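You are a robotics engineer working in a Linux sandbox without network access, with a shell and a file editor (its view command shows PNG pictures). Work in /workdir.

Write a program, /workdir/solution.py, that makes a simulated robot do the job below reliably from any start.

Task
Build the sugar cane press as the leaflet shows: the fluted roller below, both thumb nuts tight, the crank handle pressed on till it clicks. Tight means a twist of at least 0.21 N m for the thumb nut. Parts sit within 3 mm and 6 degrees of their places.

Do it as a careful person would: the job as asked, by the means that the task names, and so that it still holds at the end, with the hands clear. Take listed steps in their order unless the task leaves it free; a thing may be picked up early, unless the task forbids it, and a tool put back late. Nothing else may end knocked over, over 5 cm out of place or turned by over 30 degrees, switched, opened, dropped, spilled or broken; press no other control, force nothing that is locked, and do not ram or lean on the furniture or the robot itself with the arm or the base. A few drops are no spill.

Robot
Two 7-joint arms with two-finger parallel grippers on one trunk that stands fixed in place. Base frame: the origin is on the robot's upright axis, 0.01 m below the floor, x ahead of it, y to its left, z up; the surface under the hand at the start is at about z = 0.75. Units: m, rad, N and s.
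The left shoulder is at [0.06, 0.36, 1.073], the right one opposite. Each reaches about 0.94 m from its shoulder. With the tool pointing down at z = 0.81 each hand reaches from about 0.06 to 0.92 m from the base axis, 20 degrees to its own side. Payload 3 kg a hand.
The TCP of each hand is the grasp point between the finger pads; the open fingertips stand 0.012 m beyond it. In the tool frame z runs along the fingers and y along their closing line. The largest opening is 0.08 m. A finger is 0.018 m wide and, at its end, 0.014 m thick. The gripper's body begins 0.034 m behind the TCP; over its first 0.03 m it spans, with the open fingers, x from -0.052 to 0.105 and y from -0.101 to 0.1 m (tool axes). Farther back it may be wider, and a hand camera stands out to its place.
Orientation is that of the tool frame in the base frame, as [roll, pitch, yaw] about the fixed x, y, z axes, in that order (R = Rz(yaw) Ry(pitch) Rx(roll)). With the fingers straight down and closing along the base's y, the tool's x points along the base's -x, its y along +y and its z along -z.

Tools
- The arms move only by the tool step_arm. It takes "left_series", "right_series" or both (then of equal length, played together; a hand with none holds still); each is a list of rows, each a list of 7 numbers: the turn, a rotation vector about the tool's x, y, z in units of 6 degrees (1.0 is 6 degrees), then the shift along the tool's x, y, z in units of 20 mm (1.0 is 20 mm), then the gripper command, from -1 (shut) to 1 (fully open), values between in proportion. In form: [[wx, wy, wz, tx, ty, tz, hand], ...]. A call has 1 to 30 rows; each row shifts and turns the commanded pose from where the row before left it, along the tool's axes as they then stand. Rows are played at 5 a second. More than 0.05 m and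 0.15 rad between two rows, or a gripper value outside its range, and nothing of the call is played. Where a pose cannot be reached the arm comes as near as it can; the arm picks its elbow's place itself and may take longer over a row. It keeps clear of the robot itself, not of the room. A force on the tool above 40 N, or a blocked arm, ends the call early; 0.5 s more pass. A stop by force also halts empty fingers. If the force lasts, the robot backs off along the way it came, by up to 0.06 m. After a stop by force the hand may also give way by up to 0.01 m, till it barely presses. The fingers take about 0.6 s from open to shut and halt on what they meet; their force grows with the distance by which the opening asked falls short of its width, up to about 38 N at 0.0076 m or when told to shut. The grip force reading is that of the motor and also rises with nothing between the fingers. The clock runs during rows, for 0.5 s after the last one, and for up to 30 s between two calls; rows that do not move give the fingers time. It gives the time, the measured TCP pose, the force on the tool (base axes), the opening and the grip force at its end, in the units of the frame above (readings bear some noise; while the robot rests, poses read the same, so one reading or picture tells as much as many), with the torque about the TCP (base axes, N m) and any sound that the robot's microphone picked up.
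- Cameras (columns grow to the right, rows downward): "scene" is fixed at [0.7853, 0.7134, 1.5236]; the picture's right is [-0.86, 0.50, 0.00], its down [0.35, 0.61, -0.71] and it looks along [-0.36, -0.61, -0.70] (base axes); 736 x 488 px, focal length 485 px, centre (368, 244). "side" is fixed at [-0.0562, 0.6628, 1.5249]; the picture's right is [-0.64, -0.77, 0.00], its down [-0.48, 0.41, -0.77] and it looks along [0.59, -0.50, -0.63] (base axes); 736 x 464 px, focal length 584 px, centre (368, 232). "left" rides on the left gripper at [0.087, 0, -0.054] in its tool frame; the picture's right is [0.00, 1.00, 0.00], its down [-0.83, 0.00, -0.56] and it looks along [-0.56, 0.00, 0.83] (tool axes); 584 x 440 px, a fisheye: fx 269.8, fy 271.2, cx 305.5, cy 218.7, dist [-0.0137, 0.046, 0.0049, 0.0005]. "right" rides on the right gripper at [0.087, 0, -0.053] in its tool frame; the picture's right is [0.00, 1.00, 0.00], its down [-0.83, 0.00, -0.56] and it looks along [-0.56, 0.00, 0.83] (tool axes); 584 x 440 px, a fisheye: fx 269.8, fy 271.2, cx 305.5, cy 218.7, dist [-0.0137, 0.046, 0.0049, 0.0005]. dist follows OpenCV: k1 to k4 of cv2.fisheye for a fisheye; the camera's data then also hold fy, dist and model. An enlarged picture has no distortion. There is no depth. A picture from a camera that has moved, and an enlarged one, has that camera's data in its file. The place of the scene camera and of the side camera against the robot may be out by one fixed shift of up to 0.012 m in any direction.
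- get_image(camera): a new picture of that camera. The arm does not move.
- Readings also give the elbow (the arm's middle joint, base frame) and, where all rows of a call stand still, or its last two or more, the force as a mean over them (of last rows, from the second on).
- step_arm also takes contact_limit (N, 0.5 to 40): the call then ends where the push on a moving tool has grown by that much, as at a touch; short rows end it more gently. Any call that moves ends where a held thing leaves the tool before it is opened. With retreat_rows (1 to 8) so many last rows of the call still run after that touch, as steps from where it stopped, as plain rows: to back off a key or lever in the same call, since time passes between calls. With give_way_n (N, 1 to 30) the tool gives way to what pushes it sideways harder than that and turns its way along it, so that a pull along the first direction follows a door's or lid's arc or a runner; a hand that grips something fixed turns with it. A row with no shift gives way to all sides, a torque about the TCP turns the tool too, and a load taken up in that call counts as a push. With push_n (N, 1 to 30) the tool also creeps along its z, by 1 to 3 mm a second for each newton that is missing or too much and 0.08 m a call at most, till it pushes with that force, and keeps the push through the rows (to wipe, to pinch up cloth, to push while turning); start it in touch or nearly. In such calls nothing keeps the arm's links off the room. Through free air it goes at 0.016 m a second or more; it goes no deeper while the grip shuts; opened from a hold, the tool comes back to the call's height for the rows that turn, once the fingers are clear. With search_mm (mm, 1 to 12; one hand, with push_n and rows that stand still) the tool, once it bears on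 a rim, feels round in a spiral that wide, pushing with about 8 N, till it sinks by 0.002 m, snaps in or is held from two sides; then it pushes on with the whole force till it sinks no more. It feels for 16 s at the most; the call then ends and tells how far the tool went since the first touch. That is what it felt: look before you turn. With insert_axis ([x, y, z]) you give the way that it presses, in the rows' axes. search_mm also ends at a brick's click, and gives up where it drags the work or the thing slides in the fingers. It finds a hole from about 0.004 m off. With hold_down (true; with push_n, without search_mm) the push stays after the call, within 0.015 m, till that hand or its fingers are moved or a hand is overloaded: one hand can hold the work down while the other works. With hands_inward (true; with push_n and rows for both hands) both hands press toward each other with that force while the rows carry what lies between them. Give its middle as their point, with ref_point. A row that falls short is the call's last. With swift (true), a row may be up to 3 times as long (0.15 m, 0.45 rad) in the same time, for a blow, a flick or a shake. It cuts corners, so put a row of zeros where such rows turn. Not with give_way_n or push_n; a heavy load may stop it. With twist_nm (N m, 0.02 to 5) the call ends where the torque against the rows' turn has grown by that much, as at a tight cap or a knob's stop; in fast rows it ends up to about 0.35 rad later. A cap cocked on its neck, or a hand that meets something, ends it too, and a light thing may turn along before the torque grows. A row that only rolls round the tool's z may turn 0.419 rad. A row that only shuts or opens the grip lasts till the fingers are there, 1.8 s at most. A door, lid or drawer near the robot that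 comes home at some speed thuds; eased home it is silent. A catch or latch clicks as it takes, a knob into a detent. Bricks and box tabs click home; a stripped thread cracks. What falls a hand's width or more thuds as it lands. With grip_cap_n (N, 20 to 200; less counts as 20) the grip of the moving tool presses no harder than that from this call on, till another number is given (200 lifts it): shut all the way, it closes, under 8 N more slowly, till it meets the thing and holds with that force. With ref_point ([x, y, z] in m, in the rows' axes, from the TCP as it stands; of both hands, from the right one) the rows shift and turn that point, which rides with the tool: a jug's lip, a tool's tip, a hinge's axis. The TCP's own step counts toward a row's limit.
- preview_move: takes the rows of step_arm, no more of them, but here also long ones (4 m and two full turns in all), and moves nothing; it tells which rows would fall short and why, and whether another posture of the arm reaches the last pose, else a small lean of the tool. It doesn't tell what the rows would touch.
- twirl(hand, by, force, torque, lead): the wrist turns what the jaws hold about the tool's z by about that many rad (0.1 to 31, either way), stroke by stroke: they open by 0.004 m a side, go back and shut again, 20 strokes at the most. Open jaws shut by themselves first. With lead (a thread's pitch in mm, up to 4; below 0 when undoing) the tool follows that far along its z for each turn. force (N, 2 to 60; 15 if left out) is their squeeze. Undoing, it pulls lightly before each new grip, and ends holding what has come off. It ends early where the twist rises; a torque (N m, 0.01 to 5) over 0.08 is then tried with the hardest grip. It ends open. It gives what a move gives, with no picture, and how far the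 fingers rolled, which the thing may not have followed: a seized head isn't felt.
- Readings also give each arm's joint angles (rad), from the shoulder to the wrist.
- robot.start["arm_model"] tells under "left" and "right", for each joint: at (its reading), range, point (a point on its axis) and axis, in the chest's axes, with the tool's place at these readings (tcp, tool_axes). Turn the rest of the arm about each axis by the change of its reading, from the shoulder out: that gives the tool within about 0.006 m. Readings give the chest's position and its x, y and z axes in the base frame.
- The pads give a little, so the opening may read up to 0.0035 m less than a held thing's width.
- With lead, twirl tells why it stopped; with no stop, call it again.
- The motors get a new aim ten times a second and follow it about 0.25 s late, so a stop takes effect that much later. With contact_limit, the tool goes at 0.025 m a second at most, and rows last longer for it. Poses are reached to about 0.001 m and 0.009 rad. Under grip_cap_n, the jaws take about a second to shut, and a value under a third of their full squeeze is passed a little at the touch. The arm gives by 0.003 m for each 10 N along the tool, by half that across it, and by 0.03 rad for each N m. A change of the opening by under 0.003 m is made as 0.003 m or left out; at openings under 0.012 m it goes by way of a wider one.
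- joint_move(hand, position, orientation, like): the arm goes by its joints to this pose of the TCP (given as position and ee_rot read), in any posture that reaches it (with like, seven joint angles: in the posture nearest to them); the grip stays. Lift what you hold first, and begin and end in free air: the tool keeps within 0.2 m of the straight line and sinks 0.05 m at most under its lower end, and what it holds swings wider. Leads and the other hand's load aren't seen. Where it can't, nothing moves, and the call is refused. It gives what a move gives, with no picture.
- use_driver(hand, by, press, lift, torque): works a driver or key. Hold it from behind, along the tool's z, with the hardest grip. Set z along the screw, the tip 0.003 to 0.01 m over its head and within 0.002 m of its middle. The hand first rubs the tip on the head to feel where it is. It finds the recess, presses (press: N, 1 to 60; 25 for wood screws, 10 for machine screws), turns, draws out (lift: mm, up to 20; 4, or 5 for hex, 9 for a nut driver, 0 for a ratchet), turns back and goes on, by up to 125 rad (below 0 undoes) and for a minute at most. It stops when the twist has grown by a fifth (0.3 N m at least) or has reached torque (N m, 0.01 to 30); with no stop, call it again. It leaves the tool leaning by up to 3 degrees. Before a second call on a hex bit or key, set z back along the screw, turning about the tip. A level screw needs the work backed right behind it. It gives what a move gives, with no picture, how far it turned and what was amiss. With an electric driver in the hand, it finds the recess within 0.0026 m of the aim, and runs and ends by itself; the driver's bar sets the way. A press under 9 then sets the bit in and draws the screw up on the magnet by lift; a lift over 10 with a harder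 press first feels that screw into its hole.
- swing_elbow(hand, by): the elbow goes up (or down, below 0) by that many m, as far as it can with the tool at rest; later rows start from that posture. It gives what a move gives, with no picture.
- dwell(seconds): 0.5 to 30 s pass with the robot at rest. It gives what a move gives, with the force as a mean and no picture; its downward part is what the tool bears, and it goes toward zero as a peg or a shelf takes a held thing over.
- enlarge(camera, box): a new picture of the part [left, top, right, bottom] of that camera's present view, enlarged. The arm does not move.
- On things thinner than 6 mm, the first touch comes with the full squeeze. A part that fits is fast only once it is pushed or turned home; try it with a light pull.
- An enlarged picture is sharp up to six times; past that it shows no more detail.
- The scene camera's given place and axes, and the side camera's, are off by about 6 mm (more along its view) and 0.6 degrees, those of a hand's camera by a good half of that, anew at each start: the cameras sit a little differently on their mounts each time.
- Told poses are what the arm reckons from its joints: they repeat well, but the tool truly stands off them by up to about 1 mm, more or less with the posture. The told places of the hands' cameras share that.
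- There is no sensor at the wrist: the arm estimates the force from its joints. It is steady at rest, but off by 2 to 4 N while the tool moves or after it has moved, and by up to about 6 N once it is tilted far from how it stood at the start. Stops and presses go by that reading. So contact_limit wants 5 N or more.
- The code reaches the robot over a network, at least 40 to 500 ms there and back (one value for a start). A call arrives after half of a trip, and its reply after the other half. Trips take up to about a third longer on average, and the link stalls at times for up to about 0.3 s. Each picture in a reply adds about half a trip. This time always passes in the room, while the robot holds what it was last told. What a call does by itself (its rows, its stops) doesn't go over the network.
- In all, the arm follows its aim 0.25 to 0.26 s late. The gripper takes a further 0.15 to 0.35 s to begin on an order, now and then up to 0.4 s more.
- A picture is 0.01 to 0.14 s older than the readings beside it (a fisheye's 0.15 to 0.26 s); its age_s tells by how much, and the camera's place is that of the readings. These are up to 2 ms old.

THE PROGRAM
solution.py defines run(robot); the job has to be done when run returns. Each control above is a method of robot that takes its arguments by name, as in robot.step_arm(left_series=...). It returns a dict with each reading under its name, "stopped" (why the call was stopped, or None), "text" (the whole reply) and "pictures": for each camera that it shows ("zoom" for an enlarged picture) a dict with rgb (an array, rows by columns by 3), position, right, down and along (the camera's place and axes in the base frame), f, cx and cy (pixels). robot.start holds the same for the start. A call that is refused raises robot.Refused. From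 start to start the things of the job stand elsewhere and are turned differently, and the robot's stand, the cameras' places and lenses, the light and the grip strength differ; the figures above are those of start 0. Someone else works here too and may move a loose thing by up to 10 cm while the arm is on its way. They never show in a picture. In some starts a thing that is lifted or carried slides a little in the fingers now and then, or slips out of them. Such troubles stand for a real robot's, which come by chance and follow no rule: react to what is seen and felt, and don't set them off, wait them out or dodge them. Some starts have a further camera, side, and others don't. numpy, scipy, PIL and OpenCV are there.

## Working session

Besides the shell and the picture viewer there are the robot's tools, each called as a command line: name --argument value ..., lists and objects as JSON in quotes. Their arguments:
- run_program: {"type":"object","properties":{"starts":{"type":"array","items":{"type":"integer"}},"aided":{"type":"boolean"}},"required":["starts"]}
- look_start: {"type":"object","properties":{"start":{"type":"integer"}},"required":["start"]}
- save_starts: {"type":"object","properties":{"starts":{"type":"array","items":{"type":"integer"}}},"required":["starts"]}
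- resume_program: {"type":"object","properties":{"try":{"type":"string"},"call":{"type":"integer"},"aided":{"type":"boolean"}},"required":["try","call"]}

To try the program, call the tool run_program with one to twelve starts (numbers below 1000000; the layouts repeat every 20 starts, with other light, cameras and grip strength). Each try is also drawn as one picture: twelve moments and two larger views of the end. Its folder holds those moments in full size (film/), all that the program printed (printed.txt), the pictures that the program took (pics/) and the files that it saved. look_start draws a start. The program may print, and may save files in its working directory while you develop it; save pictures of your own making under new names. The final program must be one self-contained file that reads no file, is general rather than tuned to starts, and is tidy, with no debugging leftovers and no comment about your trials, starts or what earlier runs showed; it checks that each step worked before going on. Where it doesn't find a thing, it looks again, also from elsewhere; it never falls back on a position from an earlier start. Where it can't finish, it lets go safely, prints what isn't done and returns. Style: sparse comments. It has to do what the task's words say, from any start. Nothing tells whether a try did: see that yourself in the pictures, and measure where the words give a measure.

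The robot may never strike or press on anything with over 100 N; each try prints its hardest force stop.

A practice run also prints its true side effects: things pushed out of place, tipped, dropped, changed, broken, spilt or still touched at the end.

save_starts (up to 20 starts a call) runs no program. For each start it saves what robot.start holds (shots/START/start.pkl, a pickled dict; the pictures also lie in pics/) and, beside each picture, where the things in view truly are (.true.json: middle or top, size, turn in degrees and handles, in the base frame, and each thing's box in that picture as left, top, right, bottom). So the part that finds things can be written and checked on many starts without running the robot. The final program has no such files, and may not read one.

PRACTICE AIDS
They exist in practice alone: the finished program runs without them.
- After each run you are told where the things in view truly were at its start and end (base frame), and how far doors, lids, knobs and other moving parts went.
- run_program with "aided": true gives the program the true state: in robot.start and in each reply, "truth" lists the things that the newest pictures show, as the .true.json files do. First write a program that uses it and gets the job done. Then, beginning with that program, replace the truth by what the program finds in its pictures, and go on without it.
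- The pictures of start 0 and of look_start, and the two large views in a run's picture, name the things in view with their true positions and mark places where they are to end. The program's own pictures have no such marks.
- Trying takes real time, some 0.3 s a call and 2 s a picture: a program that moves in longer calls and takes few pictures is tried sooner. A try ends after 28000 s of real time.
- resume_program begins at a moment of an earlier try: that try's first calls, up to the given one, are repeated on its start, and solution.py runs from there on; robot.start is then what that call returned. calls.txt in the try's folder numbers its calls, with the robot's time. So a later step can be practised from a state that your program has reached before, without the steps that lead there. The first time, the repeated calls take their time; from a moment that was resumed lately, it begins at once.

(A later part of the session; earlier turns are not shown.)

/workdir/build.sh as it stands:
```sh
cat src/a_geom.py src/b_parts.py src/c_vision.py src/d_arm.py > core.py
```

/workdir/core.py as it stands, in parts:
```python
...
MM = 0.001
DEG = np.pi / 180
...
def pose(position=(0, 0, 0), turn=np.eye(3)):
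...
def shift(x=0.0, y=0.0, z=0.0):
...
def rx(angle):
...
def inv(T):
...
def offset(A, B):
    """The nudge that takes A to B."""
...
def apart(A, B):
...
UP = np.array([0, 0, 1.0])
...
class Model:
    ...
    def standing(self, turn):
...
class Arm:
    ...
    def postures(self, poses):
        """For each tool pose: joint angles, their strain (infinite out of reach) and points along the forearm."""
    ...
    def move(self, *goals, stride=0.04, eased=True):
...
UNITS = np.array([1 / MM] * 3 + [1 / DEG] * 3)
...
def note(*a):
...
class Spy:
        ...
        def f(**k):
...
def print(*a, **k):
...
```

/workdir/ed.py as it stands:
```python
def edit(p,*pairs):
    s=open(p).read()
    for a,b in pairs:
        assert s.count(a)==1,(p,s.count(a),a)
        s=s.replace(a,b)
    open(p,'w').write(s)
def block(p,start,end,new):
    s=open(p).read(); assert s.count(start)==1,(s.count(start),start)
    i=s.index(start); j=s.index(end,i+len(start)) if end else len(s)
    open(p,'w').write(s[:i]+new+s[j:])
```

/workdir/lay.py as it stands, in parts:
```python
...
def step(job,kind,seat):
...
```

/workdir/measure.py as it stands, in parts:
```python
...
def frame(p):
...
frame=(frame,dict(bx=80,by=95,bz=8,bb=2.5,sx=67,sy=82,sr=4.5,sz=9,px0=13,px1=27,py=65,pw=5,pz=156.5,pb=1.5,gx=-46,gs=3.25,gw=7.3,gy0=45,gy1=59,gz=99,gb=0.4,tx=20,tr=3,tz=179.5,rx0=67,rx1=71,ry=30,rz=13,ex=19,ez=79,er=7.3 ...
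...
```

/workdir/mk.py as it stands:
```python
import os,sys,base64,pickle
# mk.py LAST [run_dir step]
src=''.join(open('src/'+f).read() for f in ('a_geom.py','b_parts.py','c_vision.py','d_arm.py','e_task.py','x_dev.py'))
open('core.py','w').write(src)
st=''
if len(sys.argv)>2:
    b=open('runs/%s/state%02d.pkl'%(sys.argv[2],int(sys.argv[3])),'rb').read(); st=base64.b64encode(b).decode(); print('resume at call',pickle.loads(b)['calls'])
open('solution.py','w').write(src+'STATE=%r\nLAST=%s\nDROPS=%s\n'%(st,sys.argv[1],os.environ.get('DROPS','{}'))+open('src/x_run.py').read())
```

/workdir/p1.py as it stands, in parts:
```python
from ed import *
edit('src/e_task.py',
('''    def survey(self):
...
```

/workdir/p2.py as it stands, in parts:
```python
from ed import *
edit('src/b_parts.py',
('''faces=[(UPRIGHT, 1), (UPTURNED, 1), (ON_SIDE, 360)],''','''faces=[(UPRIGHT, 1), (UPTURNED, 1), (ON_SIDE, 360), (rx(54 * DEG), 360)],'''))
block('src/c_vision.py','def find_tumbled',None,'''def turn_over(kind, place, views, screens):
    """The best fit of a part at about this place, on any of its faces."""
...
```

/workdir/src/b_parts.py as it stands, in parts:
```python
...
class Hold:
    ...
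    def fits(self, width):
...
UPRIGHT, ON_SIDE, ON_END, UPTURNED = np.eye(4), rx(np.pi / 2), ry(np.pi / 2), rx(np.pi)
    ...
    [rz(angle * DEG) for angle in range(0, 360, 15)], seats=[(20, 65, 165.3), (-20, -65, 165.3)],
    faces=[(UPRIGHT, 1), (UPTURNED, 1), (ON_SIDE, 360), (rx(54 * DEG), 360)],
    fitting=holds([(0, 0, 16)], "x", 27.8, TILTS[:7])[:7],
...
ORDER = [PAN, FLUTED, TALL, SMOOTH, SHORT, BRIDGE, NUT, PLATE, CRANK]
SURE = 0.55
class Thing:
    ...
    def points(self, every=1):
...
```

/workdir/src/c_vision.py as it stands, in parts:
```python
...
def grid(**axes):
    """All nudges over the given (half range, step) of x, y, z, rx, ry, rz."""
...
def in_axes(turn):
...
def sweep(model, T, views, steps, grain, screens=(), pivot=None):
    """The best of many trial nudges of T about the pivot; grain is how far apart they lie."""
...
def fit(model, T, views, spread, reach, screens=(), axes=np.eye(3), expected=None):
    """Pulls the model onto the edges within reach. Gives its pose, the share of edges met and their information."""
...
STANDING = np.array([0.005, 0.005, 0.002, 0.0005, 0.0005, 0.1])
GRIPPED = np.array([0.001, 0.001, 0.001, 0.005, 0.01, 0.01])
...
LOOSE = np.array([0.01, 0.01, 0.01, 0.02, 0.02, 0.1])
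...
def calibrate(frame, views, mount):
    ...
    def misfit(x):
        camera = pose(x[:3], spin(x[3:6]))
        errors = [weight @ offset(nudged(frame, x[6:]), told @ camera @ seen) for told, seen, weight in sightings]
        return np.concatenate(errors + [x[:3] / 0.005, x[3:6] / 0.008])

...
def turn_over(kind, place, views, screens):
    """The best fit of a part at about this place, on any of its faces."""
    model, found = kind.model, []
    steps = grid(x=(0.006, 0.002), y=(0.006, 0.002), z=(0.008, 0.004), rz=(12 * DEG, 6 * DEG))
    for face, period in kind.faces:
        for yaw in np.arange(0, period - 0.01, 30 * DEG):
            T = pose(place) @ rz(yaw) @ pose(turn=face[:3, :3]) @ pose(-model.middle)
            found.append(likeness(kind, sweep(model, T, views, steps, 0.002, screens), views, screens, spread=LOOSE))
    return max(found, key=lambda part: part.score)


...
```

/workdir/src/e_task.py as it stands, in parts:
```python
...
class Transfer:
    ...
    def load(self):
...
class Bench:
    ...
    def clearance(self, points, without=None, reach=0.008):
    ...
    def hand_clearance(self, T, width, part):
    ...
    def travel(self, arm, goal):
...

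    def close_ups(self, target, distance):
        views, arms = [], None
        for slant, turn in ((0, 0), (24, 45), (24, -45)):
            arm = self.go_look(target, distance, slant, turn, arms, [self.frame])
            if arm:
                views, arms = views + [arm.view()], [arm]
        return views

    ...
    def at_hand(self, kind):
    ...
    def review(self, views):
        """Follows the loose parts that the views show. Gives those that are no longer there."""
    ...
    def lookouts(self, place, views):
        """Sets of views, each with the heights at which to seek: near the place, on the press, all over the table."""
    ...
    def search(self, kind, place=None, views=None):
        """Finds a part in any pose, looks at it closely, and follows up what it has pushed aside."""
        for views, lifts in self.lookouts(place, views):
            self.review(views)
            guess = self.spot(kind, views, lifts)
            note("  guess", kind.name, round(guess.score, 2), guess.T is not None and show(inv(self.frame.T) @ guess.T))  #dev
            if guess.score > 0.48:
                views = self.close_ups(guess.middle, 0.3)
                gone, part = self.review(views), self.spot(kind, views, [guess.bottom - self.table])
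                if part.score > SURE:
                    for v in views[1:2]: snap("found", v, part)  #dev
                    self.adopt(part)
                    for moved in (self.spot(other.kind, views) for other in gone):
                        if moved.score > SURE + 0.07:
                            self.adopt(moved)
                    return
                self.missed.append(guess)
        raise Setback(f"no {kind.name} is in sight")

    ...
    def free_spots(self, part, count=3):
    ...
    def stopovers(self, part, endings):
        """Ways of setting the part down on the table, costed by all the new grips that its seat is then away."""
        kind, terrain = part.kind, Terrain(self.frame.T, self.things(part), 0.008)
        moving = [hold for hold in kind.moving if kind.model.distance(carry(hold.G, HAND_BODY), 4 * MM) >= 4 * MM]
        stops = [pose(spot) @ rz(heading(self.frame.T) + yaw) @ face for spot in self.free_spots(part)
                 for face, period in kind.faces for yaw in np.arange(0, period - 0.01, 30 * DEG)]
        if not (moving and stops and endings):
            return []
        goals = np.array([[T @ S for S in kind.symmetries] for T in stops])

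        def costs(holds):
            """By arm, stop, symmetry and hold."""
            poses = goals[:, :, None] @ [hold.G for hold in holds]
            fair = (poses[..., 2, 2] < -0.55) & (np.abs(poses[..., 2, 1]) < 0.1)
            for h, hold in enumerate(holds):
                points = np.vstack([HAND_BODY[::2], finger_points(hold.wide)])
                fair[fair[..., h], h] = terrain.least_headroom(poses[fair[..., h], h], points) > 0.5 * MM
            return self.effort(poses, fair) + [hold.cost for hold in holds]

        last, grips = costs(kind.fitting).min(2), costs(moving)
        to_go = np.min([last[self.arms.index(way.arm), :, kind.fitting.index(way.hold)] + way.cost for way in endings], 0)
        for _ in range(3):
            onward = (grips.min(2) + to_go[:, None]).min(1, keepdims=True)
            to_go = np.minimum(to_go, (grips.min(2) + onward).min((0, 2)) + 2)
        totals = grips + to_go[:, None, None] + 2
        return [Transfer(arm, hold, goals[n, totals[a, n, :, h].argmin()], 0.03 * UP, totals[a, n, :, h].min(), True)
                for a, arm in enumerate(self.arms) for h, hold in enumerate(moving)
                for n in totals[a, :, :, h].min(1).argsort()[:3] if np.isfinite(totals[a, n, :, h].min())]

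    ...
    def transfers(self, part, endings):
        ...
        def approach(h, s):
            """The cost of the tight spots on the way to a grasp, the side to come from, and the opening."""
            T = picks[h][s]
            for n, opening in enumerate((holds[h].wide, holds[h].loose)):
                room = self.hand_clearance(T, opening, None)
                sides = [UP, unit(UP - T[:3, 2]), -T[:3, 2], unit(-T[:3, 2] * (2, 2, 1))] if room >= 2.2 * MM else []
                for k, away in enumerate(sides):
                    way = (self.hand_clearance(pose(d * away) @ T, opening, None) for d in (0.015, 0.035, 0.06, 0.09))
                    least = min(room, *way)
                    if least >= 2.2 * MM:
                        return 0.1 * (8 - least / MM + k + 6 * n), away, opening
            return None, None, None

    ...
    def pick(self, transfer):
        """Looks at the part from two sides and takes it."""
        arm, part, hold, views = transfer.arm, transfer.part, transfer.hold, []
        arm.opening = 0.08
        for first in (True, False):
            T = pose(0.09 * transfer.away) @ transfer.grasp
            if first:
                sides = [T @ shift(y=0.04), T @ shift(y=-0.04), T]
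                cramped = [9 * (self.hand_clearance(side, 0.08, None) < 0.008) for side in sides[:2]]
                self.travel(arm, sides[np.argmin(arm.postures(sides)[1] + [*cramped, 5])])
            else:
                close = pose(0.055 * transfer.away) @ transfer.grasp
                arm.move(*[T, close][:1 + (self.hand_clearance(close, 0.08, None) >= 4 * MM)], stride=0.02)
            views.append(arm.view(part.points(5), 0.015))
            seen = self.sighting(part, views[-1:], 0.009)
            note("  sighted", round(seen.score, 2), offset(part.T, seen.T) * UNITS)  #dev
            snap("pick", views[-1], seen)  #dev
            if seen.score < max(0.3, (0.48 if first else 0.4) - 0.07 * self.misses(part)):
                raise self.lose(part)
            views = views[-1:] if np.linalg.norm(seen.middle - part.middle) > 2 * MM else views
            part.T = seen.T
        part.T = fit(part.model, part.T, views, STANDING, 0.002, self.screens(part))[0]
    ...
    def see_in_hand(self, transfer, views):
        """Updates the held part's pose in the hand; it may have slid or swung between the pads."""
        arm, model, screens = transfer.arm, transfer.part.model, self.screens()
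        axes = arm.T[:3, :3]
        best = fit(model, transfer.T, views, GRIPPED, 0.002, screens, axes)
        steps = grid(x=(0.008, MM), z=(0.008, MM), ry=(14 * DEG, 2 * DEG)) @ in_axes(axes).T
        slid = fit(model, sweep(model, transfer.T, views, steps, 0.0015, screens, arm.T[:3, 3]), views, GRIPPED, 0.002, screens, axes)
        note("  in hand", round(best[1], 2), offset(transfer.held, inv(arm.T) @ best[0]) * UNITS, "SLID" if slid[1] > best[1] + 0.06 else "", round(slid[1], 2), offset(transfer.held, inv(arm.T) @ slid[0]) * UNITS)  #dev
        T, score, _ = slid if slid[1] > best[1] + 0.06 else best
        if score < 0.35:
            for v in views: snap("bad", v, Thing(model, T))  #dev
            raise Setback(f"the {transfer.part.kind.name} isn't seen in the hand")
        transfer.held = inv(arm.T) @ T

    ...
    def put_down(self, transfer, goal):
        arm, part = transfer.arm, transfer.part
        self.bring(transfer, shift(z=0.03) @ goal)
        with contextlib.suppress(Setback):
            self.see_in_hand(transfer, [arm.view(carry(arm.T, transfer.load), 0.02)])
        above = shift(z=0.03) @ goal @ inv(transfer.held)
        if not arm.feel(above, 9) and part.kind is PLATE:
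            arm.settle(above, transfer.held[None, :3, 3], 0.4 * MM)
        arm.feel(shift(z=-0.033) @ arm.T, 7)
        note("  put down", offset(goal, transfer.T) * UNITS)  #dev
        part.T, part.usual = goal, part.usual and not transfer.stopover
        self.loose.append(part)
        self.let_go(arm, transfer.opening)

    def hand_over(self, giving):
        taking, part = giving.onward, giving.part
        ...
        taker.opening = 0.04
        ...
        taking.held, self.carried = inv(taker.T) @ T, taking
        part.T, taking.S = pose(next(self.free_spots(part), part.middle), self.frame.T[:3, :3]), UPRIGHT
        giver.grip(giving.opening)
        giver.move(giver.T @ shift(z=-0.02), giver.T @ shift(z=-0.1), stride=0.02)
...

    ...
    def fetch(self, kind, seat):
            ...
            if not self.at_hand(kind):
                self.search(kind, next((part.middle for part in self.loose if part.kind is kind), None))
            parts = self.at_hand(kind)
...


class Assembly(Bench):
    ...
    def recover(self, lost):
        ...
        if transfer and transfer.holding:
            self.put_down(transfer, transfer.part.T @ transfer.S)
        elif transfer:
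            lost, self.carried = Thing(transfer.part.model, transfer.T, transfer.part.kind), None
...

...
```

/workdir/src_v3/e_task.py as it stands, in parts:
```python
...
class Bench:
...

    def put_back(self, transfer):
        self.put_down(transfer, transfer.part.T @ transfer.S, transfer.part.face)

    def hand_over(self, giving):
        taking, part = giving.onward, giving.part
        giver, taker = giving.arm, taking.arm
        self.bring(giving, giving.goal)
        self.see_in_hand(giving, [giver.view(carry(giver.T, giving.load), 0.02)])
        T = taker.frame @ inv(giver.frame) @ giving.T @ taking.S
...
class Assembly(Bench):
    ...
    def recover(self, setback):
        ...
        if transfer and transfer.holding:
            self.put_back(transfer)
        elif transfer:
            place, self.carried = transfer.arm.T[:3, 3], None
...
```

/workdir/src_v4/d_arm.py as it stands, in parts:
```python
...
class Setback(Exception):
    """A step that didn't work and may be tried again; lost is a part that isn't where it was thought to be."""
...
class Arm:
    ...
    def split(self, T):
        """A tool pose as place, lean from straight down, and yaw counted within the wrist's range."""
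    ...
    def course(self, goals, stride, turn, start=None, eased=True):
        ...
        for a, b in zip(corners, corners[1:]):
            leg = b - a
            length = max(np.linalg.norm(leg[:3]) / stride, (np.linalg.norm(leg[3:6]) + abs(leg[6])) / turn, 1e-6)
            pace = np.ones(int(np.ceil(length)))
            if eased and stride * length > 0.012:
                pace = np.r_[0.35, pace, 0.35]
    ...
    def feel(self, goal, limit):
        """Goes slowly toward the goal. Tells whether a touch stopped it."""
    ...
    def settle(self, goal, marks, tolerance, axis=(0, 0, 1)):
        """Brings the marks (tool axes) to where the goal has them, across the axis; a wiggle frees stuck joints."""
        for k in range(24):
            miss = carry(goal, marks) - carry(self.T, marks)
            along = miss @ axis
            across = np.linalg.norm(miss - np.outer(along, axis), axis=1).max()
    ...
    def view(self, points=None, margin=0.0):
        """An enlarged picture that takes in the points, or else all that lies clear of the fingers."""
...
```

```bash
cd /workdir && cat > p3.py <<'EOF'
from ed import *
edit('src/b_parts.py',('rx(54 * DEG)','rx(53 * DEG)'))
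edit('src/c_vision.py',
('''    """The best fit of a part at about this place, on any of its faces."""''','''    """The best fit of a part at about this place on any of its faces, favoured a little over leaning ones."""'''),
('''steps, 0.002, screens), views, screens, spread=LOOSE))
    return max(found, key=lambda part: part.score)''','''steps, 0.002, screens), views, screens, spread=STANDING))
    best = max(found, key=lambda part: part.score)
    best.score += 0.03
    return best'''))
edit('src/d_arm.py',
('''            leg = b - a
''','''            leg = b - a
            if abs(leg[6]) > 2 * np.pi - 0.4:
                leg[6] -= 2 * np.pi * np.sign(leg[6])
'''),
('''a wiggle frees stuck joints."""
''','''a wiggle frees stuck joints."""
        if np.greater(apart(self.T, goal), (0.012, 0.07)).any():
            self.feel(goal, 9)
'''))
edit('src/e_task.py',
('''    def close_ups(self, target, distance):
        views, arms = [], None''','''    def close_ups(self, target, distance, radius=None):
        views, arms = [], None'''),
('''views, arms = views + [arm.view()], [arm]''','''views, arms = views + [arm.view([target], radius) if radius else arm.view()], [arm]'''),
('''        for views, lifts in self.lookouts(place, views):
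            self.review(views)
''','''        count = len(self.at_hand(kind))
        if place is None:
            place = next((part.middle for part in self.loose if part.kind is kind and part.score <= SURE), None)
        for views, lifts in self.lookouts(place, views):
            self.review(views)
            if len(self.at_hand(kind)) > count:
                return
'''),
('''self.close_ups(guess.middle, 0.3)''','''self.close_ups(guess.middle, 0.3, kind.model.radius + 0.075)'''),
('''                self.search(kind, next((part.middle for part in self.loose if part.kind is kind), None))''','''                self.search(kind)'''),
('''                 for face, period in kind.faces for yaw in np.arange(0, period - 0.01, 30 * DEG)]''',
'''                 for face, period in kind.faces if np.abs(face[2, :3]).max() > 0.99
                 for yaw in np.arange(0, period - 0.01, 30 * DEG)]'''),
('''                    if least >= 2.2 * MM:
''','''                    lifted = np.vstack([part.points(4) + d * away for d in np.arange(0.01, 0.095, 0.01)])
                    if least >= 2.2 * MM and self.clearance(lifted, part, 0) > -1.5 * MM:
'''))
block('src/e_task.py','''        best = fit(model, transfer.T, views, GRIPPED''','''        if score < 0.35:
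            for v''','''        fits = [fit(model, transfer.T, views, GRIPPED, 0.002, screens, axes)]
        for steps in (grid(x=(0.002, MM), z=(0.009, MM), ry=(2 * DEG, 2 * DEG)),
                      grid(x=(0.009, MM), z=(0.009, MM), ry=(16 * DEG, 2 * DEG))):
            slid = sweep(model, transfer.T, views, steps @ in_axes(axes).T, 0.0015, screens, arm.T[:3, 3])
            fits.append(fit(model, slid, views, GRIPPED, 0.002, screens, axes))
        k = np.argmax([score - doubt for (_, score, _), doubt in zip(fits, (0, 0.06, 0.18))])  #dev
        note("  in hand", *(round(f[1], 2) for f in fits), offset(transfer.held, inv(arm.T) @ fits[k][0]) * UNITS, "SLID" * k)  #dev
        T, score, _ = fits[np.argmax([score - doubt for (_, score, _), doubt in zip(fits, (0, 0.06, 0.18))])]
''')
EOF
python3 p3.py; python3 mk.py 12; export OMP_NUM_THREADS=1 OPENBLAS_NUM_THREADS=1; (python3 lay.py 0 2 4 6 8 10 12 14 16 18 > o1.txt 2>&1 & python3 lay.py 1 3 5 7 9 11 13 15 17 19 > o2.txt 2>&1; wait); sort -n o1.txt o2.txt | cut -c1-220 | grep -E 'FAIL|>|Err'; cat why.py; cat > t16.py <<'EOF'
from dg import *
import lay
R,job=load(sys.argv[1],int(sys.argv[2])); job.trace=[]
def search(*a): raise Setback("in sight")
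job.search=search
def pick(t): job.trace.append(t); job.loose.remove(t.part); print(t.arm.name,t.part.kind.name,t.away,t.opening,*((t.arm.split(T) * np.r_[UNITS, 1 / DEG]).round() for T in (t.grasp,t.goal@t.hold.G)))
def put(t,goal): t.part.T=goal; job.loose.append(t.part)
job.pick,job.put_down,job.hand_over=pick,put,lambda t:job.trace.append(t.onward)
STEPS=[(k,s) for k in ORDER for s in k.seats]
print(lay.step(job,*STEPS[len(job.built)]))
EOF
python3 t16.py 031_start148 9; python3 t16.py 031_start152 9
```

```text
2 ju:R0.8 fl:R0.5 ta:L0.4 ta:L(ta)2.3>R0.3 sm:R0.1 sh:R0.4 sh:L0.6 to:R0.3 th:R0.8 th:R0.8 fe:R0.7 cr:L0.5
4 ju:R0.7 fl:R0.6 ta:L(ta)2.5>L0.3 11s ta:L(ta)2.6>R0.3 sm:R0.2 sh:L0.4 sh:L0.6 to:R0.3 th:R0.6 th:R0.8 fe:R0.7 cr:R0.8
5 ju:L0.9 fl:L0.2 ta:R0.4 ta:R0.3 sm:L0.1 sh:R0.4 sh:R(sh)2.9>R0.4 10s to:L0.7 th:R0.6 th:R0.8 fe:L0.7 cr:L0.7
6 ju:R0.8 fl:L0.2 ta:L0.4 ta:L0.3 sm:L0.3 sh:R0.4 sh:R0.6 to:L0.3 th:R0.5 th:R0.8 fe:L0.7 cr:L(cr)2.9>R0.4 9s
8 ju:L0.7 fl:R0.3 ta:L0.3 ta:R0.3 sm:R0.0 sh:L0.4 sh:L0.8 to:R0.5 th:R0.8 th:R(th)3.2>R0.4 8s fe:L0.7 cr:R0.8
11 ju:R0.9 fl:R0.7 ta:L0.3 ta:L0.4 sm:R0.2 sh:L0.4 sh:L(sh)2.5>L0.4 10s to:R0.3 th:R0.8 th:R0.8 fe:R0.7 cr:R0.8
13 ju:R0.7 fl:R0.6 ta:L0.5 ta:R0.3 sm:R0.1 sh:L0.5 sh:R(sh)2.5>R0.4 9s to:R0.3 th:R0.4 th:R0.8 fe:L0.7 cr:R0.9
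16 ju:R0.8 fl:R0.2 ta:R0.3 ta:R(ta)3.4>R0.3 sm:R0.4 sh:R0.5 sh:R0.5 to:L(to)2.9>R0.3 th:R0.6 th:R0.8 fe:R0.7 cr:R0.5
19 ju:R0.8 fl:R0.9 ta:L0.4 ta:R0.3 sm:R0.3 sh:R0.5 sh:L0.8 to:R(to)2.3>R0.3 th:R0.6 th:R1.2 fe:R0.7 cr:R1.0
from lay import *
def prep(s,kind,near):
    job=make(s); F=job.frame.T
    part=min((p for p in job.loose if p.kind is kind),key=lambda p:np.linalg.norm(carry(inv(F),p.middle)[:2]-np.array(near)*MM))
    for k in ORDER[:ORDER.index(kind)]:
        job.loose=[p for p in job.loose if p.kind is not k]; job.built+=[Thing(k.model,F@seat,k) for seat in k.seats]
    return job,part
def why(job,part,n=8):
    rows=[]; kind=part.kind
    P=[(h,part.T@S@h.G) for h in kind.moving+kind.fitting for S in kind.symmetries]
    P=[(h,T) for h,T in P if T[2,2]<-0.55 and abs(T[2,1])<0.55]
    E=job.effort([T for h,T in P]); names=lambda t:t.kind.name[:5] if t.kind else [k for k,m in MODELS.items() if m is t.model][0][:5]
    for (h,T),e in zip(P,E.T):
        pts=carry(T,np.vstack([HAND_BODY,finger_points(h.wide)]))
        d=min([(t.distance(pts,0.02),names(t)) for t in job.things(part)]+[(pts[:,2].min()-job.table+0.002,'table')])
        rows.append((round(d[0]/MM,1),d[1],e.round(1).tolist(),h.width,(job.arms[0].split(T)[3:]/DEG).round().tolist(),(h.G[:3,3]/MM).round().tolist()))
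    rows.sort(key=lambda r:-r[0])
    for r in rows[:4]: print('  any',*r)
    for r in [r for r in rows if min(r[2])<99][:n]: print('  ok ',*r)
if __name__=='__main__':
  for a in ((8,NUT,(4,-112)),(16,TALL,(140,32)),(18,NUT,(156,-40)),(15,CRANK,(0,0))):
    job,part=prep(*a); print(a[0],show(part.T)); why(job,part,5)
right thumb nut [ 0.04 -0.38  0.92] 0.043800000000000006 [ 598. -228.  767.   45.    5.    0.  -83.] [440. 107. 767. -45.  -2.  -0.  93.]
right thumb nut [0. 0. 1.] 0.043800000000000006 [440. 102. 763.  -0.   0.   0. 183.] [ 573. -177.  928.    0.    0.    0.   93.]
th:R(th)3.2>R0.4 9s
right thumb nut [-0.09 -0.17  0.98] 0.043800000000000006 [ 514. -226.  754.   20.  -10.    0. -117.] [ 470. -158.  919.  -22.   -1.   -0.   92.]
th:R1.5
```

```bash
cd /workdir && cat > p4.py <<'EOF'
from ed import *
edit('src/e_task.py',
('''        arm.opening = 0.08
        for first in (True, False):
            T = pose(0.09 * transfer.away) @ transfer.grasp
            if first:
                sides = [T @ shift(y=0.04), T @ shift(y=-0.04), T]
                cramped = [9 * (self.hand_clearance(side, 0.08, None) < 0.008) for side in sides[:2]]
                self.travel(arm, sides[np.argmin(arm.postures(sides)[1] + [*cramped, 5])])
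            else:
                close = pose(0.055 * transfer.away) @ transfer.grasp
                arm.move(*[T, close][:1 + (self.hand_clearance(close, 0.08, None) >= 4 * MM)], stride=0.02)
''','''
        def room(*poses):
            return min(self.hand_clearance(T, 0.08, None) for T in poses)

        for first in (True, False):
            T, close = (pose(height * transfer.away) @ transfer.grasp for height in (0.09, 0.055))
            if first:
                arm.opening = 0.08 if room(T) >= 4 * MM else transfer.opening
                sides = [T @ shift(y=y) for y in (0.04, -0.04, 0)]
                cramped = [9 * (room(T @ shift(y=y), T @ shift(y=y / 2)) < 0.008) for y in (0.04, -0.04)]
                self.travel(arm, sides[np.argmin(arm.postures(sides)[1] + [*cramped, 5])])
            else:
                arm.move(*[T, close][:1 + (room(close) >= 4 * MM)], stride=0.02)
'''),
('''        part.T, taking.S = pose(next(self.free_spots(part), part.middle), self.frame.T[:3, :3]), UPRIGHT
''','''        part.T, taking.S = pose(part.middle, self.frame.T[:3, :3]), UPRIGHT
'''),
('''    def hand_over(self, giving):''','''    def put_back(self, transfer):
        """Sets the held part down as it lay: where it lay if it came straight up from there, else on a free spot."""
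        part, T = transfer.part, transfer.part.T @ transfer.S
        for spot in self.free_spots(part, 1) if transfer.away is not UP else ():
            T = pose(spot) @ part.model.standing(pose(turn=T[:3, :3]))
        self.put_down(transfer, T)

    def hand_over(self, giving):'''),
('''            self.put_down(transfer, transfer.part.T @ transfer.S)
        elif''','''            self.put_back(transfer)
        elif'''),
('''                self.put_down(transfer, transfer.part.T @ transfer.S)
''','''                self.put_back(transfer)
'''),
('''part.usual and not transfer.stopover''','''part.usual and transfer.away is UP and not transfer.stopover'''))
EOF
python3 p4.py; DROPS='{n:(4,28) for n in range(12)}' python3 mk.py 12; python3 -c "import solution"
```

```text
(no output)
```

run_program --starts '[161,163,165,167,169,171,173,175,177,179]' --aided true

```text
start 161: the program ran to its end; ended at 3569 s after 1233 calls; force stops 0; side effects: none; picture: runs/032_start161/film.png
truly, at the start (base frame, m): juice pan middle [0.428, 0.194, 0.745], turned -123.0 degrees; fluted roller middle [0.44, -0.473, 0.763], turned 173.0 degrees; smooth roller middle [0.524, -0.456, 0.763], turned 177.0 degrees; tall block middle [0.496, -0.034, 0.758], turned 161.0 degrees; short block middle [0.393, -0.152, 0.743], turned 20.0 degrees; tall block middle [0.348, 0.053, 0.758], turned 178.0 degrees; short block middle [0.428, -0.023, 0.743], turned -120.0 degrees; top bridge middle [0.651, -0.082, 0.744], turned -77.0 degrees; feed plate middle [0.681, 0.129, 0.787], turned -118.0 degrees; thumb nut middle [0.42, -0.094, 0.741], turned 167.0 degrees; thumb nut middle [0.372, -0.267, 0.741], turned -144.0 degrees; crank handle middle [0.308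, -0.542, 0.743], turned -23.0 degrees; plate rest middle [0.681, 0.129, 0.743], turned -118.0 degrees; palm knob middle [0.472, 0.48, 0.749], turned -95.0 degrees; roller rest middle [0.482, -0.456, 0.738], turned -90.0 degrees; cane press leaflet middle [0.818, -0.248, 0.864], turned -90.0 degrees
truly, at the end (base frame, m): juice pan middle [0.371, -0.218, 0.75], turned -120.0 degrees; fluted roller middle [0.68, -0.386, 0.755], turned -16.0 degrees; smooth roller middle [0.538, -0.199, 0.763], turned -56.0 degrees; tall block middle [0.516, -0.281, 0.838], turned 85.0 degrees; short block middle [0.393, -0.153, 0.743], turned 20.0 degrees; tall block middle [0.527, -0.152, 0.838], turned 85.0 degrees; short block middle [0.528, -0.152, 0.876], turned 85.0 degrees; top bridge middle [0.531, 0.026, 0.746], turned 80.0 degrees; feed plate middle [0.681, 0.129, 0.787], turned -118.0 degrees; thumb nut middle [0.5, 0.225, 0.741], turned -69.0 degrees; thumb nut middle [0.365, -0.28, 0.744], turned -155.0 degrees; crank handle middle [0.308, -0.542, 0.743], turned -23.0 degrees; plate rest middle [0.681, 0.129, 0.743], turned -118.0 degrees; cane press leaflet middle [0.821, -0.247, 0.864], turned -90.0 degrees

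start 163: the program ran to its end; ended at 2551 s after 962 calls; force stops 0; side effects: cp block was dropped, not set down; cp drive was dropped, not set down; picture: runs/032_start163/film.png
truly, at the start (base frame, m): juice pan middle [0.476, 0.138, 0.758], turned 35.0 degrees; fluted roller middle [0.55, -0.503, 0.775], turned 171.0 degrees; smooth roller middle [0.635, -0.49, 0.775], turned 174.0 degrees; tall block middle [0.686, -0.157, 0.77], turned 22.0 degrees; short block middle [0.702, -0.078, 0.755], turned -66.0 degrees; tall block middle [0.538, -0.067, 0.77], turned -168.0 degrees; short block middle [0.476, -0.074, 0.755], turned 49.0 degrees; top bridge middle [0.636, 0.015, 0.757], turned -4.0 degrees; feed plate middle [0.635, 0.182, 0.8], turned -108.0 degrees; thumb nut middle [0.406, -0.086, 0.754], turned -43.0 degrees; thumb nut middle [0.389, -0.362, 0.754], turned 80.0 degrees; crank handle middle [0.434, -0.615, 0.756], turned -41.0 degrees; plate rest middle [0.635, 0.182, 0.756], turned -108.0 degrees; cane press leaflet middle [0.811, -0.384, 0.876], turned -95.0 degrees; roller rest middle [0.593, -0.488, 0.75], turned -93.0 degrees
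truly, at the end (base frame, m): juice pan middle [0.529, -0.221, 0.766], turned 88.0 degrees; fluted roller middle [0.563, -0.252, 0.802], turned -19.0 degrees; smooth roller middle [0.53, -0.227, 0.876], turned 176.0 degrees; tall block middle [0.535, -0.161, 0.85], turned 86.0 degrees; short block middle [0.524, -0.292, 0.888], turned -94.0 degrees; tall block middle [0.525, -0.292, 0.85], turned 86.0 degrees; short block middle [0.534, -0.162, 0.888], turned 86.0 degrees; top bridge middle [0.53, -0.227, 0.914], turned -94.0 degrees; feed plate middle [0.483, -0.224, 0.85], turned 86.0 degrees; thumb nut middle [0.505, -0.29, 0.919], turned -136.0 degrees; thumb nut middle [0.554, -0.163, 0.919], turned 157.0 degrees; crank handle middle [0.47, -0.471, 0.756], turned -20.0 degrees

start 165: the program ran to its end; ended at 2414 s after 929 calls; force stops 0; side effects: none; picture: runs/032_start165/film.png
truly, at the start (base frame, m): juice pan middle [0.477, 0.406, 0.759], turned -147.0 degrees; fluted roller middle [0.452, -0.3, 0.776], turned 175.0 degrees; smooth roller middle [0.535, -0.281, 0.776], turned 178.0 degrees; tall block middle [0.377, 0.202, 0.771], turned -32.0 degrees; short block middle [0.617, 0.033, 0.756], turned 8.0 degrees; tall block middle [0.477, 0.099, 0.771], turned 156.0 degrees; short block middle [0.555, 0.206, 0.756], turned 135.0 degrees; top bridge middle [0.366, -0.064, 0.758], turned 89.0 degrees; feed plate middle [0.672, 0.336, 0.801], turned -53.0 degrees; thumb nut middle [0.35, -0.264, 0.755], turned 22.0 degrees; thumb nut middle [0.599, -0.37, 0.755], turned 119.0 degrees; crank handle middle [0.319, -0.394, 0.757], turned 1.0 degrees; cane press leaflet middle [0.753, -0.175, 0.877], turned -93.0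 degrees; plate rest middle [0.672, 0.336, 0.757], turned -53.0 degrees; palm knob middle [0.427, 0.645, 0.762], turned -93.0 degrees; roller rest middle [0.493, -0.282, 0.751], turned -89.0 degrees
truly, at the end (base frame, m): juice pan middle [0.499, -0.049, 0.767], turned 87.0 degrees; fluted roller middle [0.498, -0.068, 0.824], turned 177.0 degrees; smooth roller middle [0.499, -0.05, 0.877], turned 177.0 degrees; tall block middle [0.503, 0.015, 0.851], turned 87.0 degrees; short block middle [0.495, -0.115, 0.889], turned -93.0 degrees; tall block middle [0.495, -0.115, 0.851], turned -93.0 degrees; short block middle [0.503, 0.015, 0.889], turned 87.0 degrees; top bridge middle [0.499, -0.05, 0.915], turned 87.0 degrees; feed plate middle [0.452, -0.047, 0.851], turned 87.0 degrees; thumb nut middle [0.475, -0.114, 0.92], turned -40.0 degrees; thumb nut middle [0.522, 0.014, 0.92], turned -113.0 degrees; crank handle middle [0.334, -0.249, 0.757], turned -82.0 degrees; roller rest middle [0.5, -0.259, 0.751], turned -92.0 degrees; cane press leaflet middle [0.753, -0.175, 0.877], turned -93.0 degrees

start 167: the program ran to its end; ended at 4344 s after 1397 calls; force stops 0; side effects: none; picture: runs/032_start167/film.png
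truly, at the start (base frame, m): juice pan middle [0.379, 0.14, 0.753], turned 35.0 degrees; fluted roller middle [0.505, -0.412, 0.77], turned 173.0 degrees; smooth roller middle [0.589, -0.395, 0.77], turned 177.0 degrees; tall block middle [0.376, -0.126, 0.765], turned 64.0 degrees; short block middle [0.381, -0.212, 0.75], turned -133.0 degrees; tall block middle [0.598, 0.033, 0.765], turned 16.0 degrees; short block middle [0.391, -0.023, 0.75], turned 9.0 degrees; top bridge middle [0.57, 0.121, 0.752], turned 178.0 degrees; feed plate middle [0.555, 0.228, 0.795], turned -103.0 degrees; thumb nut middle [0.652, -0.141, 0.749], turned 157.0 degrees; thumb nut middle [0.406, -0.512, 0.749], turned -163.0 degrees; crank handle middle [0.363, -0.426, 0.751], turned 20.0 degrees; plate rest middle [0.555, 0.228, 0.751], turned -103.0 degrees; cane press leaflet middle [0.791, 0.002, 0.871], turned -85.0 degrees; roller rest middle [0.547, -0.394, 0.745], turned -91.0 degrees
truly, at the end (base frame, m): juice pan middle [0.523, -0.125, 0.761], turned 94.0 degrees; fluted roller middle [0.725, -0.257, 0.762], turned 19.0 degrees; smooth roller middle [0.523, -0.126, 0.871], turned -176.0 degrees; tall block middle [0.527, -0.191, 0.845], turned 93.0 degrees; short block middle [0.518, -0.062, 0.883], turned -86.0 degrees; tall block middle [0.519, -0.061, 0.845], turned -86.0 degrees; short block middle [0.527, -0.191, 0.883], turned 94.0 degrees; top bridge middle [0.547, -0.024, 0.82], turned -97.0 degrees; feed plate middle [0.555, 0.228, 0.795], turned -103.0 degrees; thumb nut middle [0.652, -0.141, 0.749], turned 157.0 degrees; thumb nut middle [0.406, -0.512, 0.749], turned -163.0 degrees; crank handle middle [0.363, -0.426, 0.751], turned 20.0 degrees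; roller rest middle [0.547, -0.395, 0.745], turned -91.0 degrees

start 169: the program ran to its end; ended at 2468 s after 1009 calls; force stops 0; side effects: none; picture: runs/032_start169/film.png
truly, at the start (base frame, m): juice pan middle [0.495, 0.165, 0.748], turned -23.0 degrees; fluted roller middle [0.729, -0.52, 0.765], turned -162.0 degrees; smooth roller middle [0.799, -0.47, 0.765], turned -159.0 degrees; tall block middle [0.678, 0.229, 0.76], turned -178.0 degrees; short block middle [0.558, -0.062, 0.745], turned -53.0 degrees; tall block middle [0.572, 0.039, 0.76], turned 159.0 degrees; short block middle [0.491, -0.114, 0.745], turned 103.0 degrees; top bridge middle [0.759, 0.015, 0.747], turned -17.0 degrees; feed plate middle [0.63, 0.134, 0.79], turned -61.0 degrees; thumb nut middle [0.51, -0.21, 0.744], turned 78.0 degrees; thumb nut middle [0.594, -0.384, 0.744], turned 164.0 degrees; crank handle middle [0.48, -0.588, 0.746], turned 3.0 degrees; plate rest middle [0.63, 0.134, 0.746], turned -61.0 degrees; palm knob middle [0.499, 0.457, 0.751], turned -87.0 degrees
truly, at the end (base frame, m): juice pan middle [0.649, -0.226, 0.756], turned 94.0 degrees; fluted roller middle [0.65, -0.244, 0.813], turned -177.0 degrees; smooth roller middle [0.649, -0.227, 0.866], turned -177.0 degrees; tall block middle [0.653, -0.291, 0.84], turned -87.0 degrees; short block middle [0.653, -0.291, 0.878], turned -87.0 degrees; tall block middle [0.645, -0.161, 0.84], turned 93.0 degrees; short block middle [0.645, -0.161, 0.878], turned 93.0 degrees; top bridge middle [0.65, -0.227, 0.904], turned -87.0 degrees; feed plate middle [0.603, -0.229, 0.84], turned 93.0 degrees; thumb nut middle [0.665, -0.16, 0.909], turned 148.0 degrees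; thumb nut middle [0.633, -0.292, 0.909], turned -52.0 degrees; crank handle middle [0.657, -0.356, 0.788], turned -180.0 degrees

start 171: the program ran to its end; ended at 2119 s after 829 calls; force stops 0; side effects: none; picture: runs/032_start171/film.png
truly, at the start (base frame, m): juice pan middle [0.379, 0.1, 0.75], turned 31.0 degrees; fluted roller middle [0.491, -0.45, 0.767], turned -171.0 degrees; smooth roller middle [0.567, -0.411, 0.767], turned -168.0 degrees; tall block middle [0.339, -0.092, 0.762], turned -24.0 degrees; short block middle [0.371, -0.328, 0.747], turned -158.0 degrees; tall block middle [0.378, -0.163, 0.762], turned -1.0 degrees; short block middle [0.703, 0.157, 0.747], turned -85.0 degrees; top bridge middle [0.559, 0.07, 0.749], turned -80.0 degrees; feed plate middle [0.499, 0.225, 0.792], turned -78.0 degrees; thumb nut middle [0.63, -0.088, 0.746], turned -97.0 degrees; thumb nut middle [0.647, -0.233, 0.746], turned -95.0 degrees; crank handle middle [0.376, -0.523, 0.748], turned 26.0 degrees; plate rest middle [0.499, 0.225, 0.748], turned -78.0 degrees; roller rest middle [0.527, -0.422, 0.742], turned -75.0 degrees; cane press leaflet middle [0.784, -0.134, 0.868], turned -83.0 degrees
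truly, at the end (base frame, m): juice pan middle [0.518, -0.16, 0.758], turned -85.0 degrees; fluted roller middle [0.52, -0.179, 0.815], turned -176.0 degrees; smooth roller middle [0.519, -0.162, 0.868], turned -176.0 degrees; tall block middle [0.514, -0.096, 0.842], turned -86.0 degrees; short block middle [0.513, -0.097, 0.88], turned 95.0 degrees; tall block middle [0.524, -0.226, 0.842], turned -86.0 degrees; short block middle [0.523, -0.226, 0.88], turned -86.0 degrees; top bridge middle [0.518, -0.161, 0.906], turned -86.0 degrees; feed plate middle [0.473, -0.165, 0.842], turned -86.0 degrees; thumb nut middle [0.533, -0.095, 0.911], turned -45.0 degrees; thumb nut middle [0.503, -0.228, 0.911], turned 32.0 degrees; crank handle middle [0.529, -0.291, 0.79], turned 5.0 degrees

start 173: the program ran to its end; ended at 2962 s after 1020 calls; force stops 0; side effects: none; picture: runs/032_start173/film.png
truly, at the start (base frame, m): juice pan middle [0.431, 0.267, 0.747], turned 100.0 degrees; fluted roller middle [0.518, -0.309, 0.764], turned 149.0 degrees; smooth roller middle [0.601, -0.329, 0.764], turned 152.0 degrees; tall block middle [0.385, 0.072, 0.759], turned -129.0 degrees; short block middle [0.308, -0.124, 0.745], turned -70.0 degrees; tall block middle [0.402, 0.168, 0.759], turned -34.0 degrees; short block middle [0.693, 0.028, 0.745], turned -13.0 degrees; top bridge middle [0.578, 0.112, 0.746], turned 97.0 degrees; feed plate middle [0.628, 0.293, 0.789], turned -84.0 degrees; thumb nut middle [0.375, -0.078, 0.743], turned 168.0 degrees; thumb nut middle [0.463, 0.082, 0.743], turned 43.0 degrees; crank handle middle [0.435, -0.48, 0.745], turned -40.0 degrees; plate rest middle [0.628, 0.293, 0.745], turned -84.0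 degrees; cane press leaflet middle [0.807, -0.146, 0.865], turned -98.0 degrees; palm knob middle [0.484, 0.617, 0.75], turned -96.0 degrees; roller rest middle [0.563, -0.311, 0.739], turned -115.0 degrees
truly, at the end (base frame, m): juice pan middle [0.517, -0.081, 0.755], turned 84.0 degrees; fluted roller middle [0.515, -0.098, 0.812], turned -6.0 degrees; smooth roller middle [0.517, -0.08, 0.865], turned -6.0 degrees; tall block middle [0.51, -0.145, 0.839], turned -97.0 degrees; short block middle [0.524, -0.016, 0.878], turned 83.0 degrees; tall block middle [0.524, -0.016, 0.839], turned -96.0 degrees; short block middle [0.51, -0.146, 0.878], turned -96.0 degrees; top bridge middle [0.517, -0.081, 0.903], turned 84.0 degrees; feed plate middle [0.472, -0.077, 0.839], turned 84.0 degrees; thumb nut middle [0.544, -0.018, 0.908], turned -142.0 degrees; thumb nut middle [0.49, -0.143, 0.908], turned 25.0 degrees; crank handle middle [0.503, -0.209, 0.787], turned 169.0 degrees

start 175: the program ran to its end; ended at 2466 s after 914 calls; force stops 0; side effects: none; picture: runs/032_start175/film.png
truly, at the start (base frame, m): juice pan middle [0.706, 0.112, 0.749], turned -51.0 degrees; fluted roller middle [0.395, -0.41, 0.767], turned 176.0 degrees; smooth roller middle [0.478, -0.389, 0.767], turned 179.0 degrees; tall block middle [0.521, 0.003, 0.762], turned 85.0 degrees; short block middle [0.3, -0.242, 0.747], turned 51.0 degrees; tall block middle [0.349, -0.037, 0.762], turned 74.0 degrees; short block middle [0.4, 0.018, 0.747], turned 64.0 degrees; top bridge middle [0.435, 0.082, 0.748], turned -1.0 degrees; feed plate middle [0.42, 0.225, 0.791], turned -119.0 degrees; thumb nut middle [0.453, -0.038, 0.745], turned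 169.0 degrees; thumb nut middle [0.6, -0.299, 0.745], turned 153.0 degrees; crank handle middle [0.29, -0.372, 0.747], turned 0.0 degrees; cane press leaflet middle [0.768, -0.215, 0.868], turned -94.0 degrees; roller rest middle [0.436, -0.391, 0.742], turned -88.0 degrees; plate rest middle [0.42, 0.225, 0.747], turned -119.0 degrees
truly, at the end (base frame, m): juice pan middle [0.461, -0.172, 0.757], turned -93.0 degrees; fluted roller middle [0.46, -0.191, 0.815], turned 177.0 degrees; smooth roller middle [0.461, -0.172, 0.868], turned 177.0 degrees; tall block middle [0.465, -0.107, 0.842], turned -93.0 degrees; short block middle [0.457, -0.238, 0.88], turned 87.0 degrees; tall block middle [0.457, -0.237, 0.842], turned 87.0 degrees; short block middle [0.465, -0.107, 0.88], turned 87.0 degrees; top bridge middle [0.461, -0.173, 0.906], turned 87.0 degrees; feed plate middle [0.415, -0.169, 0.842], turned -93.0 degrees; thumb nut middle [0.485, -0.108, 0.911], turned -123.0 degrees; thumb nut middle [0.437, -0.236, 0.911], turned -42.0 degrees; crank handle middle [0.455, -0.302, 0.79], turned -3.0 degrees; palm knob middle [0.39, 0.523, 0.753], turned -93.0 degrees

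start 177: the program ran to its end; ended at 2316 s after 857 calls; force stops 1, the hardest at 40 N; side effects: none; picture: runs/032_start177/film.png
truly, at the start (base frame, m): juice pan middle [0.426, 0.341, 0.749], turned 106.0 degrees; fluted roller middle [0.441, -0.432, 0.766], turned -175.0 degrees; smooth roller middle [0.52, -0.398, 0.766], turned -172.0 degrees; tall block middle [0.672, -0.055, 0.761], turned -146.0 degrees; short block middle [0.558, -0.261, 0.746], turned 29.0 degrees; tall block middle [0.61, 0.085, 0.761], turned 128.0 degrees; short block middle [0.562, 0.019, 0.746], turned -86.0 degrees; top bridge middle [0.38, 0.055, 0.748], turned 94.0 degrees; feed plate middle [0.553, 0.259, 0.791], turned -68.0 degrees; thumb nut middle [0.628, -0.284, 0.745], turned -154.0 degrees; thumb nut middle [0.364, -0.065, 0.745], turned -104.0 degrees; crank handle middle [0.325, -0.352, 0.747], turned 10.0 degrees; plate rest middle [0.553, 0.259, 0.747], turned -68.0 degrees; roller rest middle [0.479, -0.407, 0.741], turned -79.0 degrees; cane press leaflet middle [0.822, -0.075, 0.867], turned -92.0 degrees
truly, at the end (base frame, m): juice pan middle [0.513, -0.121, 0.757], turned 82.0 degrees; fluted roller middle [0.511, -0.136, 0.814], turned -6.0 degrees; smooth roller middle [0.513, -0.118, 0.867], turned 174.0 degrees; tall block middle [0.52, -0.054, 0.841], turned -96.0 degrees; short block middle [0.506, -0.184, 0.879], turned 84.0 degrees; tall block middle [0.506, -0.183, 0.841], turned 84.0 degrees; short block middle [0.52, -0.053, 0.879], turned -96.0 degrees; top bridge middle [0.513, -0.119, 0.905], turned 84.0 degrees; feed plate middle [0.467, -0.114, 0.841], turned 84.0 degrees; thumb nut middle [0.387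, 0.104, 0.745], turned -152.0 degrees; thumb nut middle [0.54, -0.056, 0.91], turned -131.0 degrees; crank handle middle [0.369, -0.323, 0.747], turned 24.0 degrees; roller rest middle [0.48, -0.407, 0.741], turned -79.0 degrees

start 179: the program ran to its end; ended at 3097 s after 1231 calls; force stops 0; side effects: none; picture: runs/032_start179/film.png
truly, at the start (base frame, m): juice pan middle [0.43, 0.269, 0.752], turned -102.0 degrees; fluted roller middle [0.452, -0.403, 0.77], turned -176.0 degrees; smooth roller middle [0.531, -0.37, 0.77], turned -172.0 degrees; tall block middle [0.309, -0.056, 0.765], turned -86.0 degrees; short block middle [0.32, 0.091, 0.75], turned -67.0 degrees; tall block middle [0.363, 0.004, 0.765], turned -3.0 degrees; short block middle [0.323, -0.229, 0.75], turned 95.0 degrees; top bridge middle [0.475, 0.093, 0.751], turned 106.0 degrees; feed plate middle [0.582, 0.168, 0.794], turned -105.0 degrees; thumb nut middle [0.313, -0.28, 0.748], turned 139.0 degrees; thumb nut middle [0.615, -0.286, 0.748], turned -12.0 degrees; crank handle middle [0.347, -0.457, 0.75], turned 8.0 degrees; plate rest middle [0.582, 0.168, 0.75], turned -105.0 degrees; cane press leaflet middle [0.77, -0.072, 0.871], turned -92.0 degrees; roller rest middle [0.49, -0.378, 0.745], turned -79.0 degrees
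truly, at the end (base frame, m): juice pan middle [0.484, -0.112, 0.76], turned -89.0 degrees; fluted roller middle [0.483, -0.132, 0.818], turned 1.0 degrees; smooth roller middle [0.484, -0.113, 0.871], turned -179.0 degrees; tall block middle [0.484, -0.179, 0.845], turned 91.0 degrees; short block middle [0.484, -0.179, 0.883], turned 90.0 degrees; tall block middle [0.482, -0.049, 0.845], turned 91.0 degrees; short block middle [0.482, -0.048, 0.883], turned 91.0 degrees; top bridge middle [0.483, -0.114, 0.909], turned 92.0 degrees; feed plate middle [0.437, -0.115, 0.845], turned -89.0 degrees; thumb nut middle [0.439, -0.333, 0.748], turned -83.0 degrees; thumb nut middle [0.502, -0.048, 0.914], turned -175.0 degrees; crank handle middle [0.484, -0.244, 0.793], turned -179.0 degrees
```

```bash
cd /workdir && cat > sumc.py <<'EOF'
import sys,glob,re
for d in sorted(glob.glob('runs/%s_*'%sys.argv[1])):
    out=[]; cur=None
    for l in open(d+'/log.txt'):
        w=l.split()
        if len(w)<2: continue
        if w[1]=='STEP': cur=dict(n=w[3][:5],c=int(w[0]),s=0,f='',d=0); out.append(cur)
        if cur:
            if w[0].isdigit(): cur['e']=int(w[0])
            if w[1]=='SETBACK' and 'test drop' not in l: cur['s']+=1
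            if w[1]=='CHAOS': cur['d']+=1
            if w[1]=='FAILED': cur['f']='FAIL'
    print(d[-3:],*['%s@%d+%d%s%s'%(c['n'],c['c'],c['e']-c['c'],'/s%d'%c['s'] if c['s'] else '',c['f']) for c in out if c['s'] or c['f'] or c['e']-c['c']>125],'drops',sum(c['d'] for c in out))
EOF
python3 sumc.py 032; grep -l Traceback runs/032*/log.txt
```

```text
161 flute@142+85/s4FAIL smoot@379+106/s4FAIL short@485+102/s2 short@587+541/s5FAIL top@1128+105/s4FAIL drops 7
163 flute@109+85/s4FAIL tall@250+102/s1 crank@868+94/s4FAIL drops 12
165 top@517+110/s1 feed@788+105/s1 crank@893+35/s4FAIL drops 12
167 juice@54+79/s1 flute@133+425/s4FAIL top@872+525/s4FAIL drops 8
169 flute@109+86/s1 short@386+86/s1 crank@853+156/s2 drops 12
171 drops 12
173 smoot@342+89/s1 short@431+90/s1 feed@829+94/s1 drops 12
175 smoot@283+102/s1 drops 12
177 juice@53+93/s1 thumb@656+86/s5FAIL crank@819+37/s5FAIL drops 10
179 flute@112+173/s3 tall@347+188/s2 thumb@907+139/s4FAIL feed@1046+91/s1 drops 12
runs/032_start161/log.txt
runs/032_start165/log.txt
runs/032_start167/log.txt
runs/032_start177/log.txt
```

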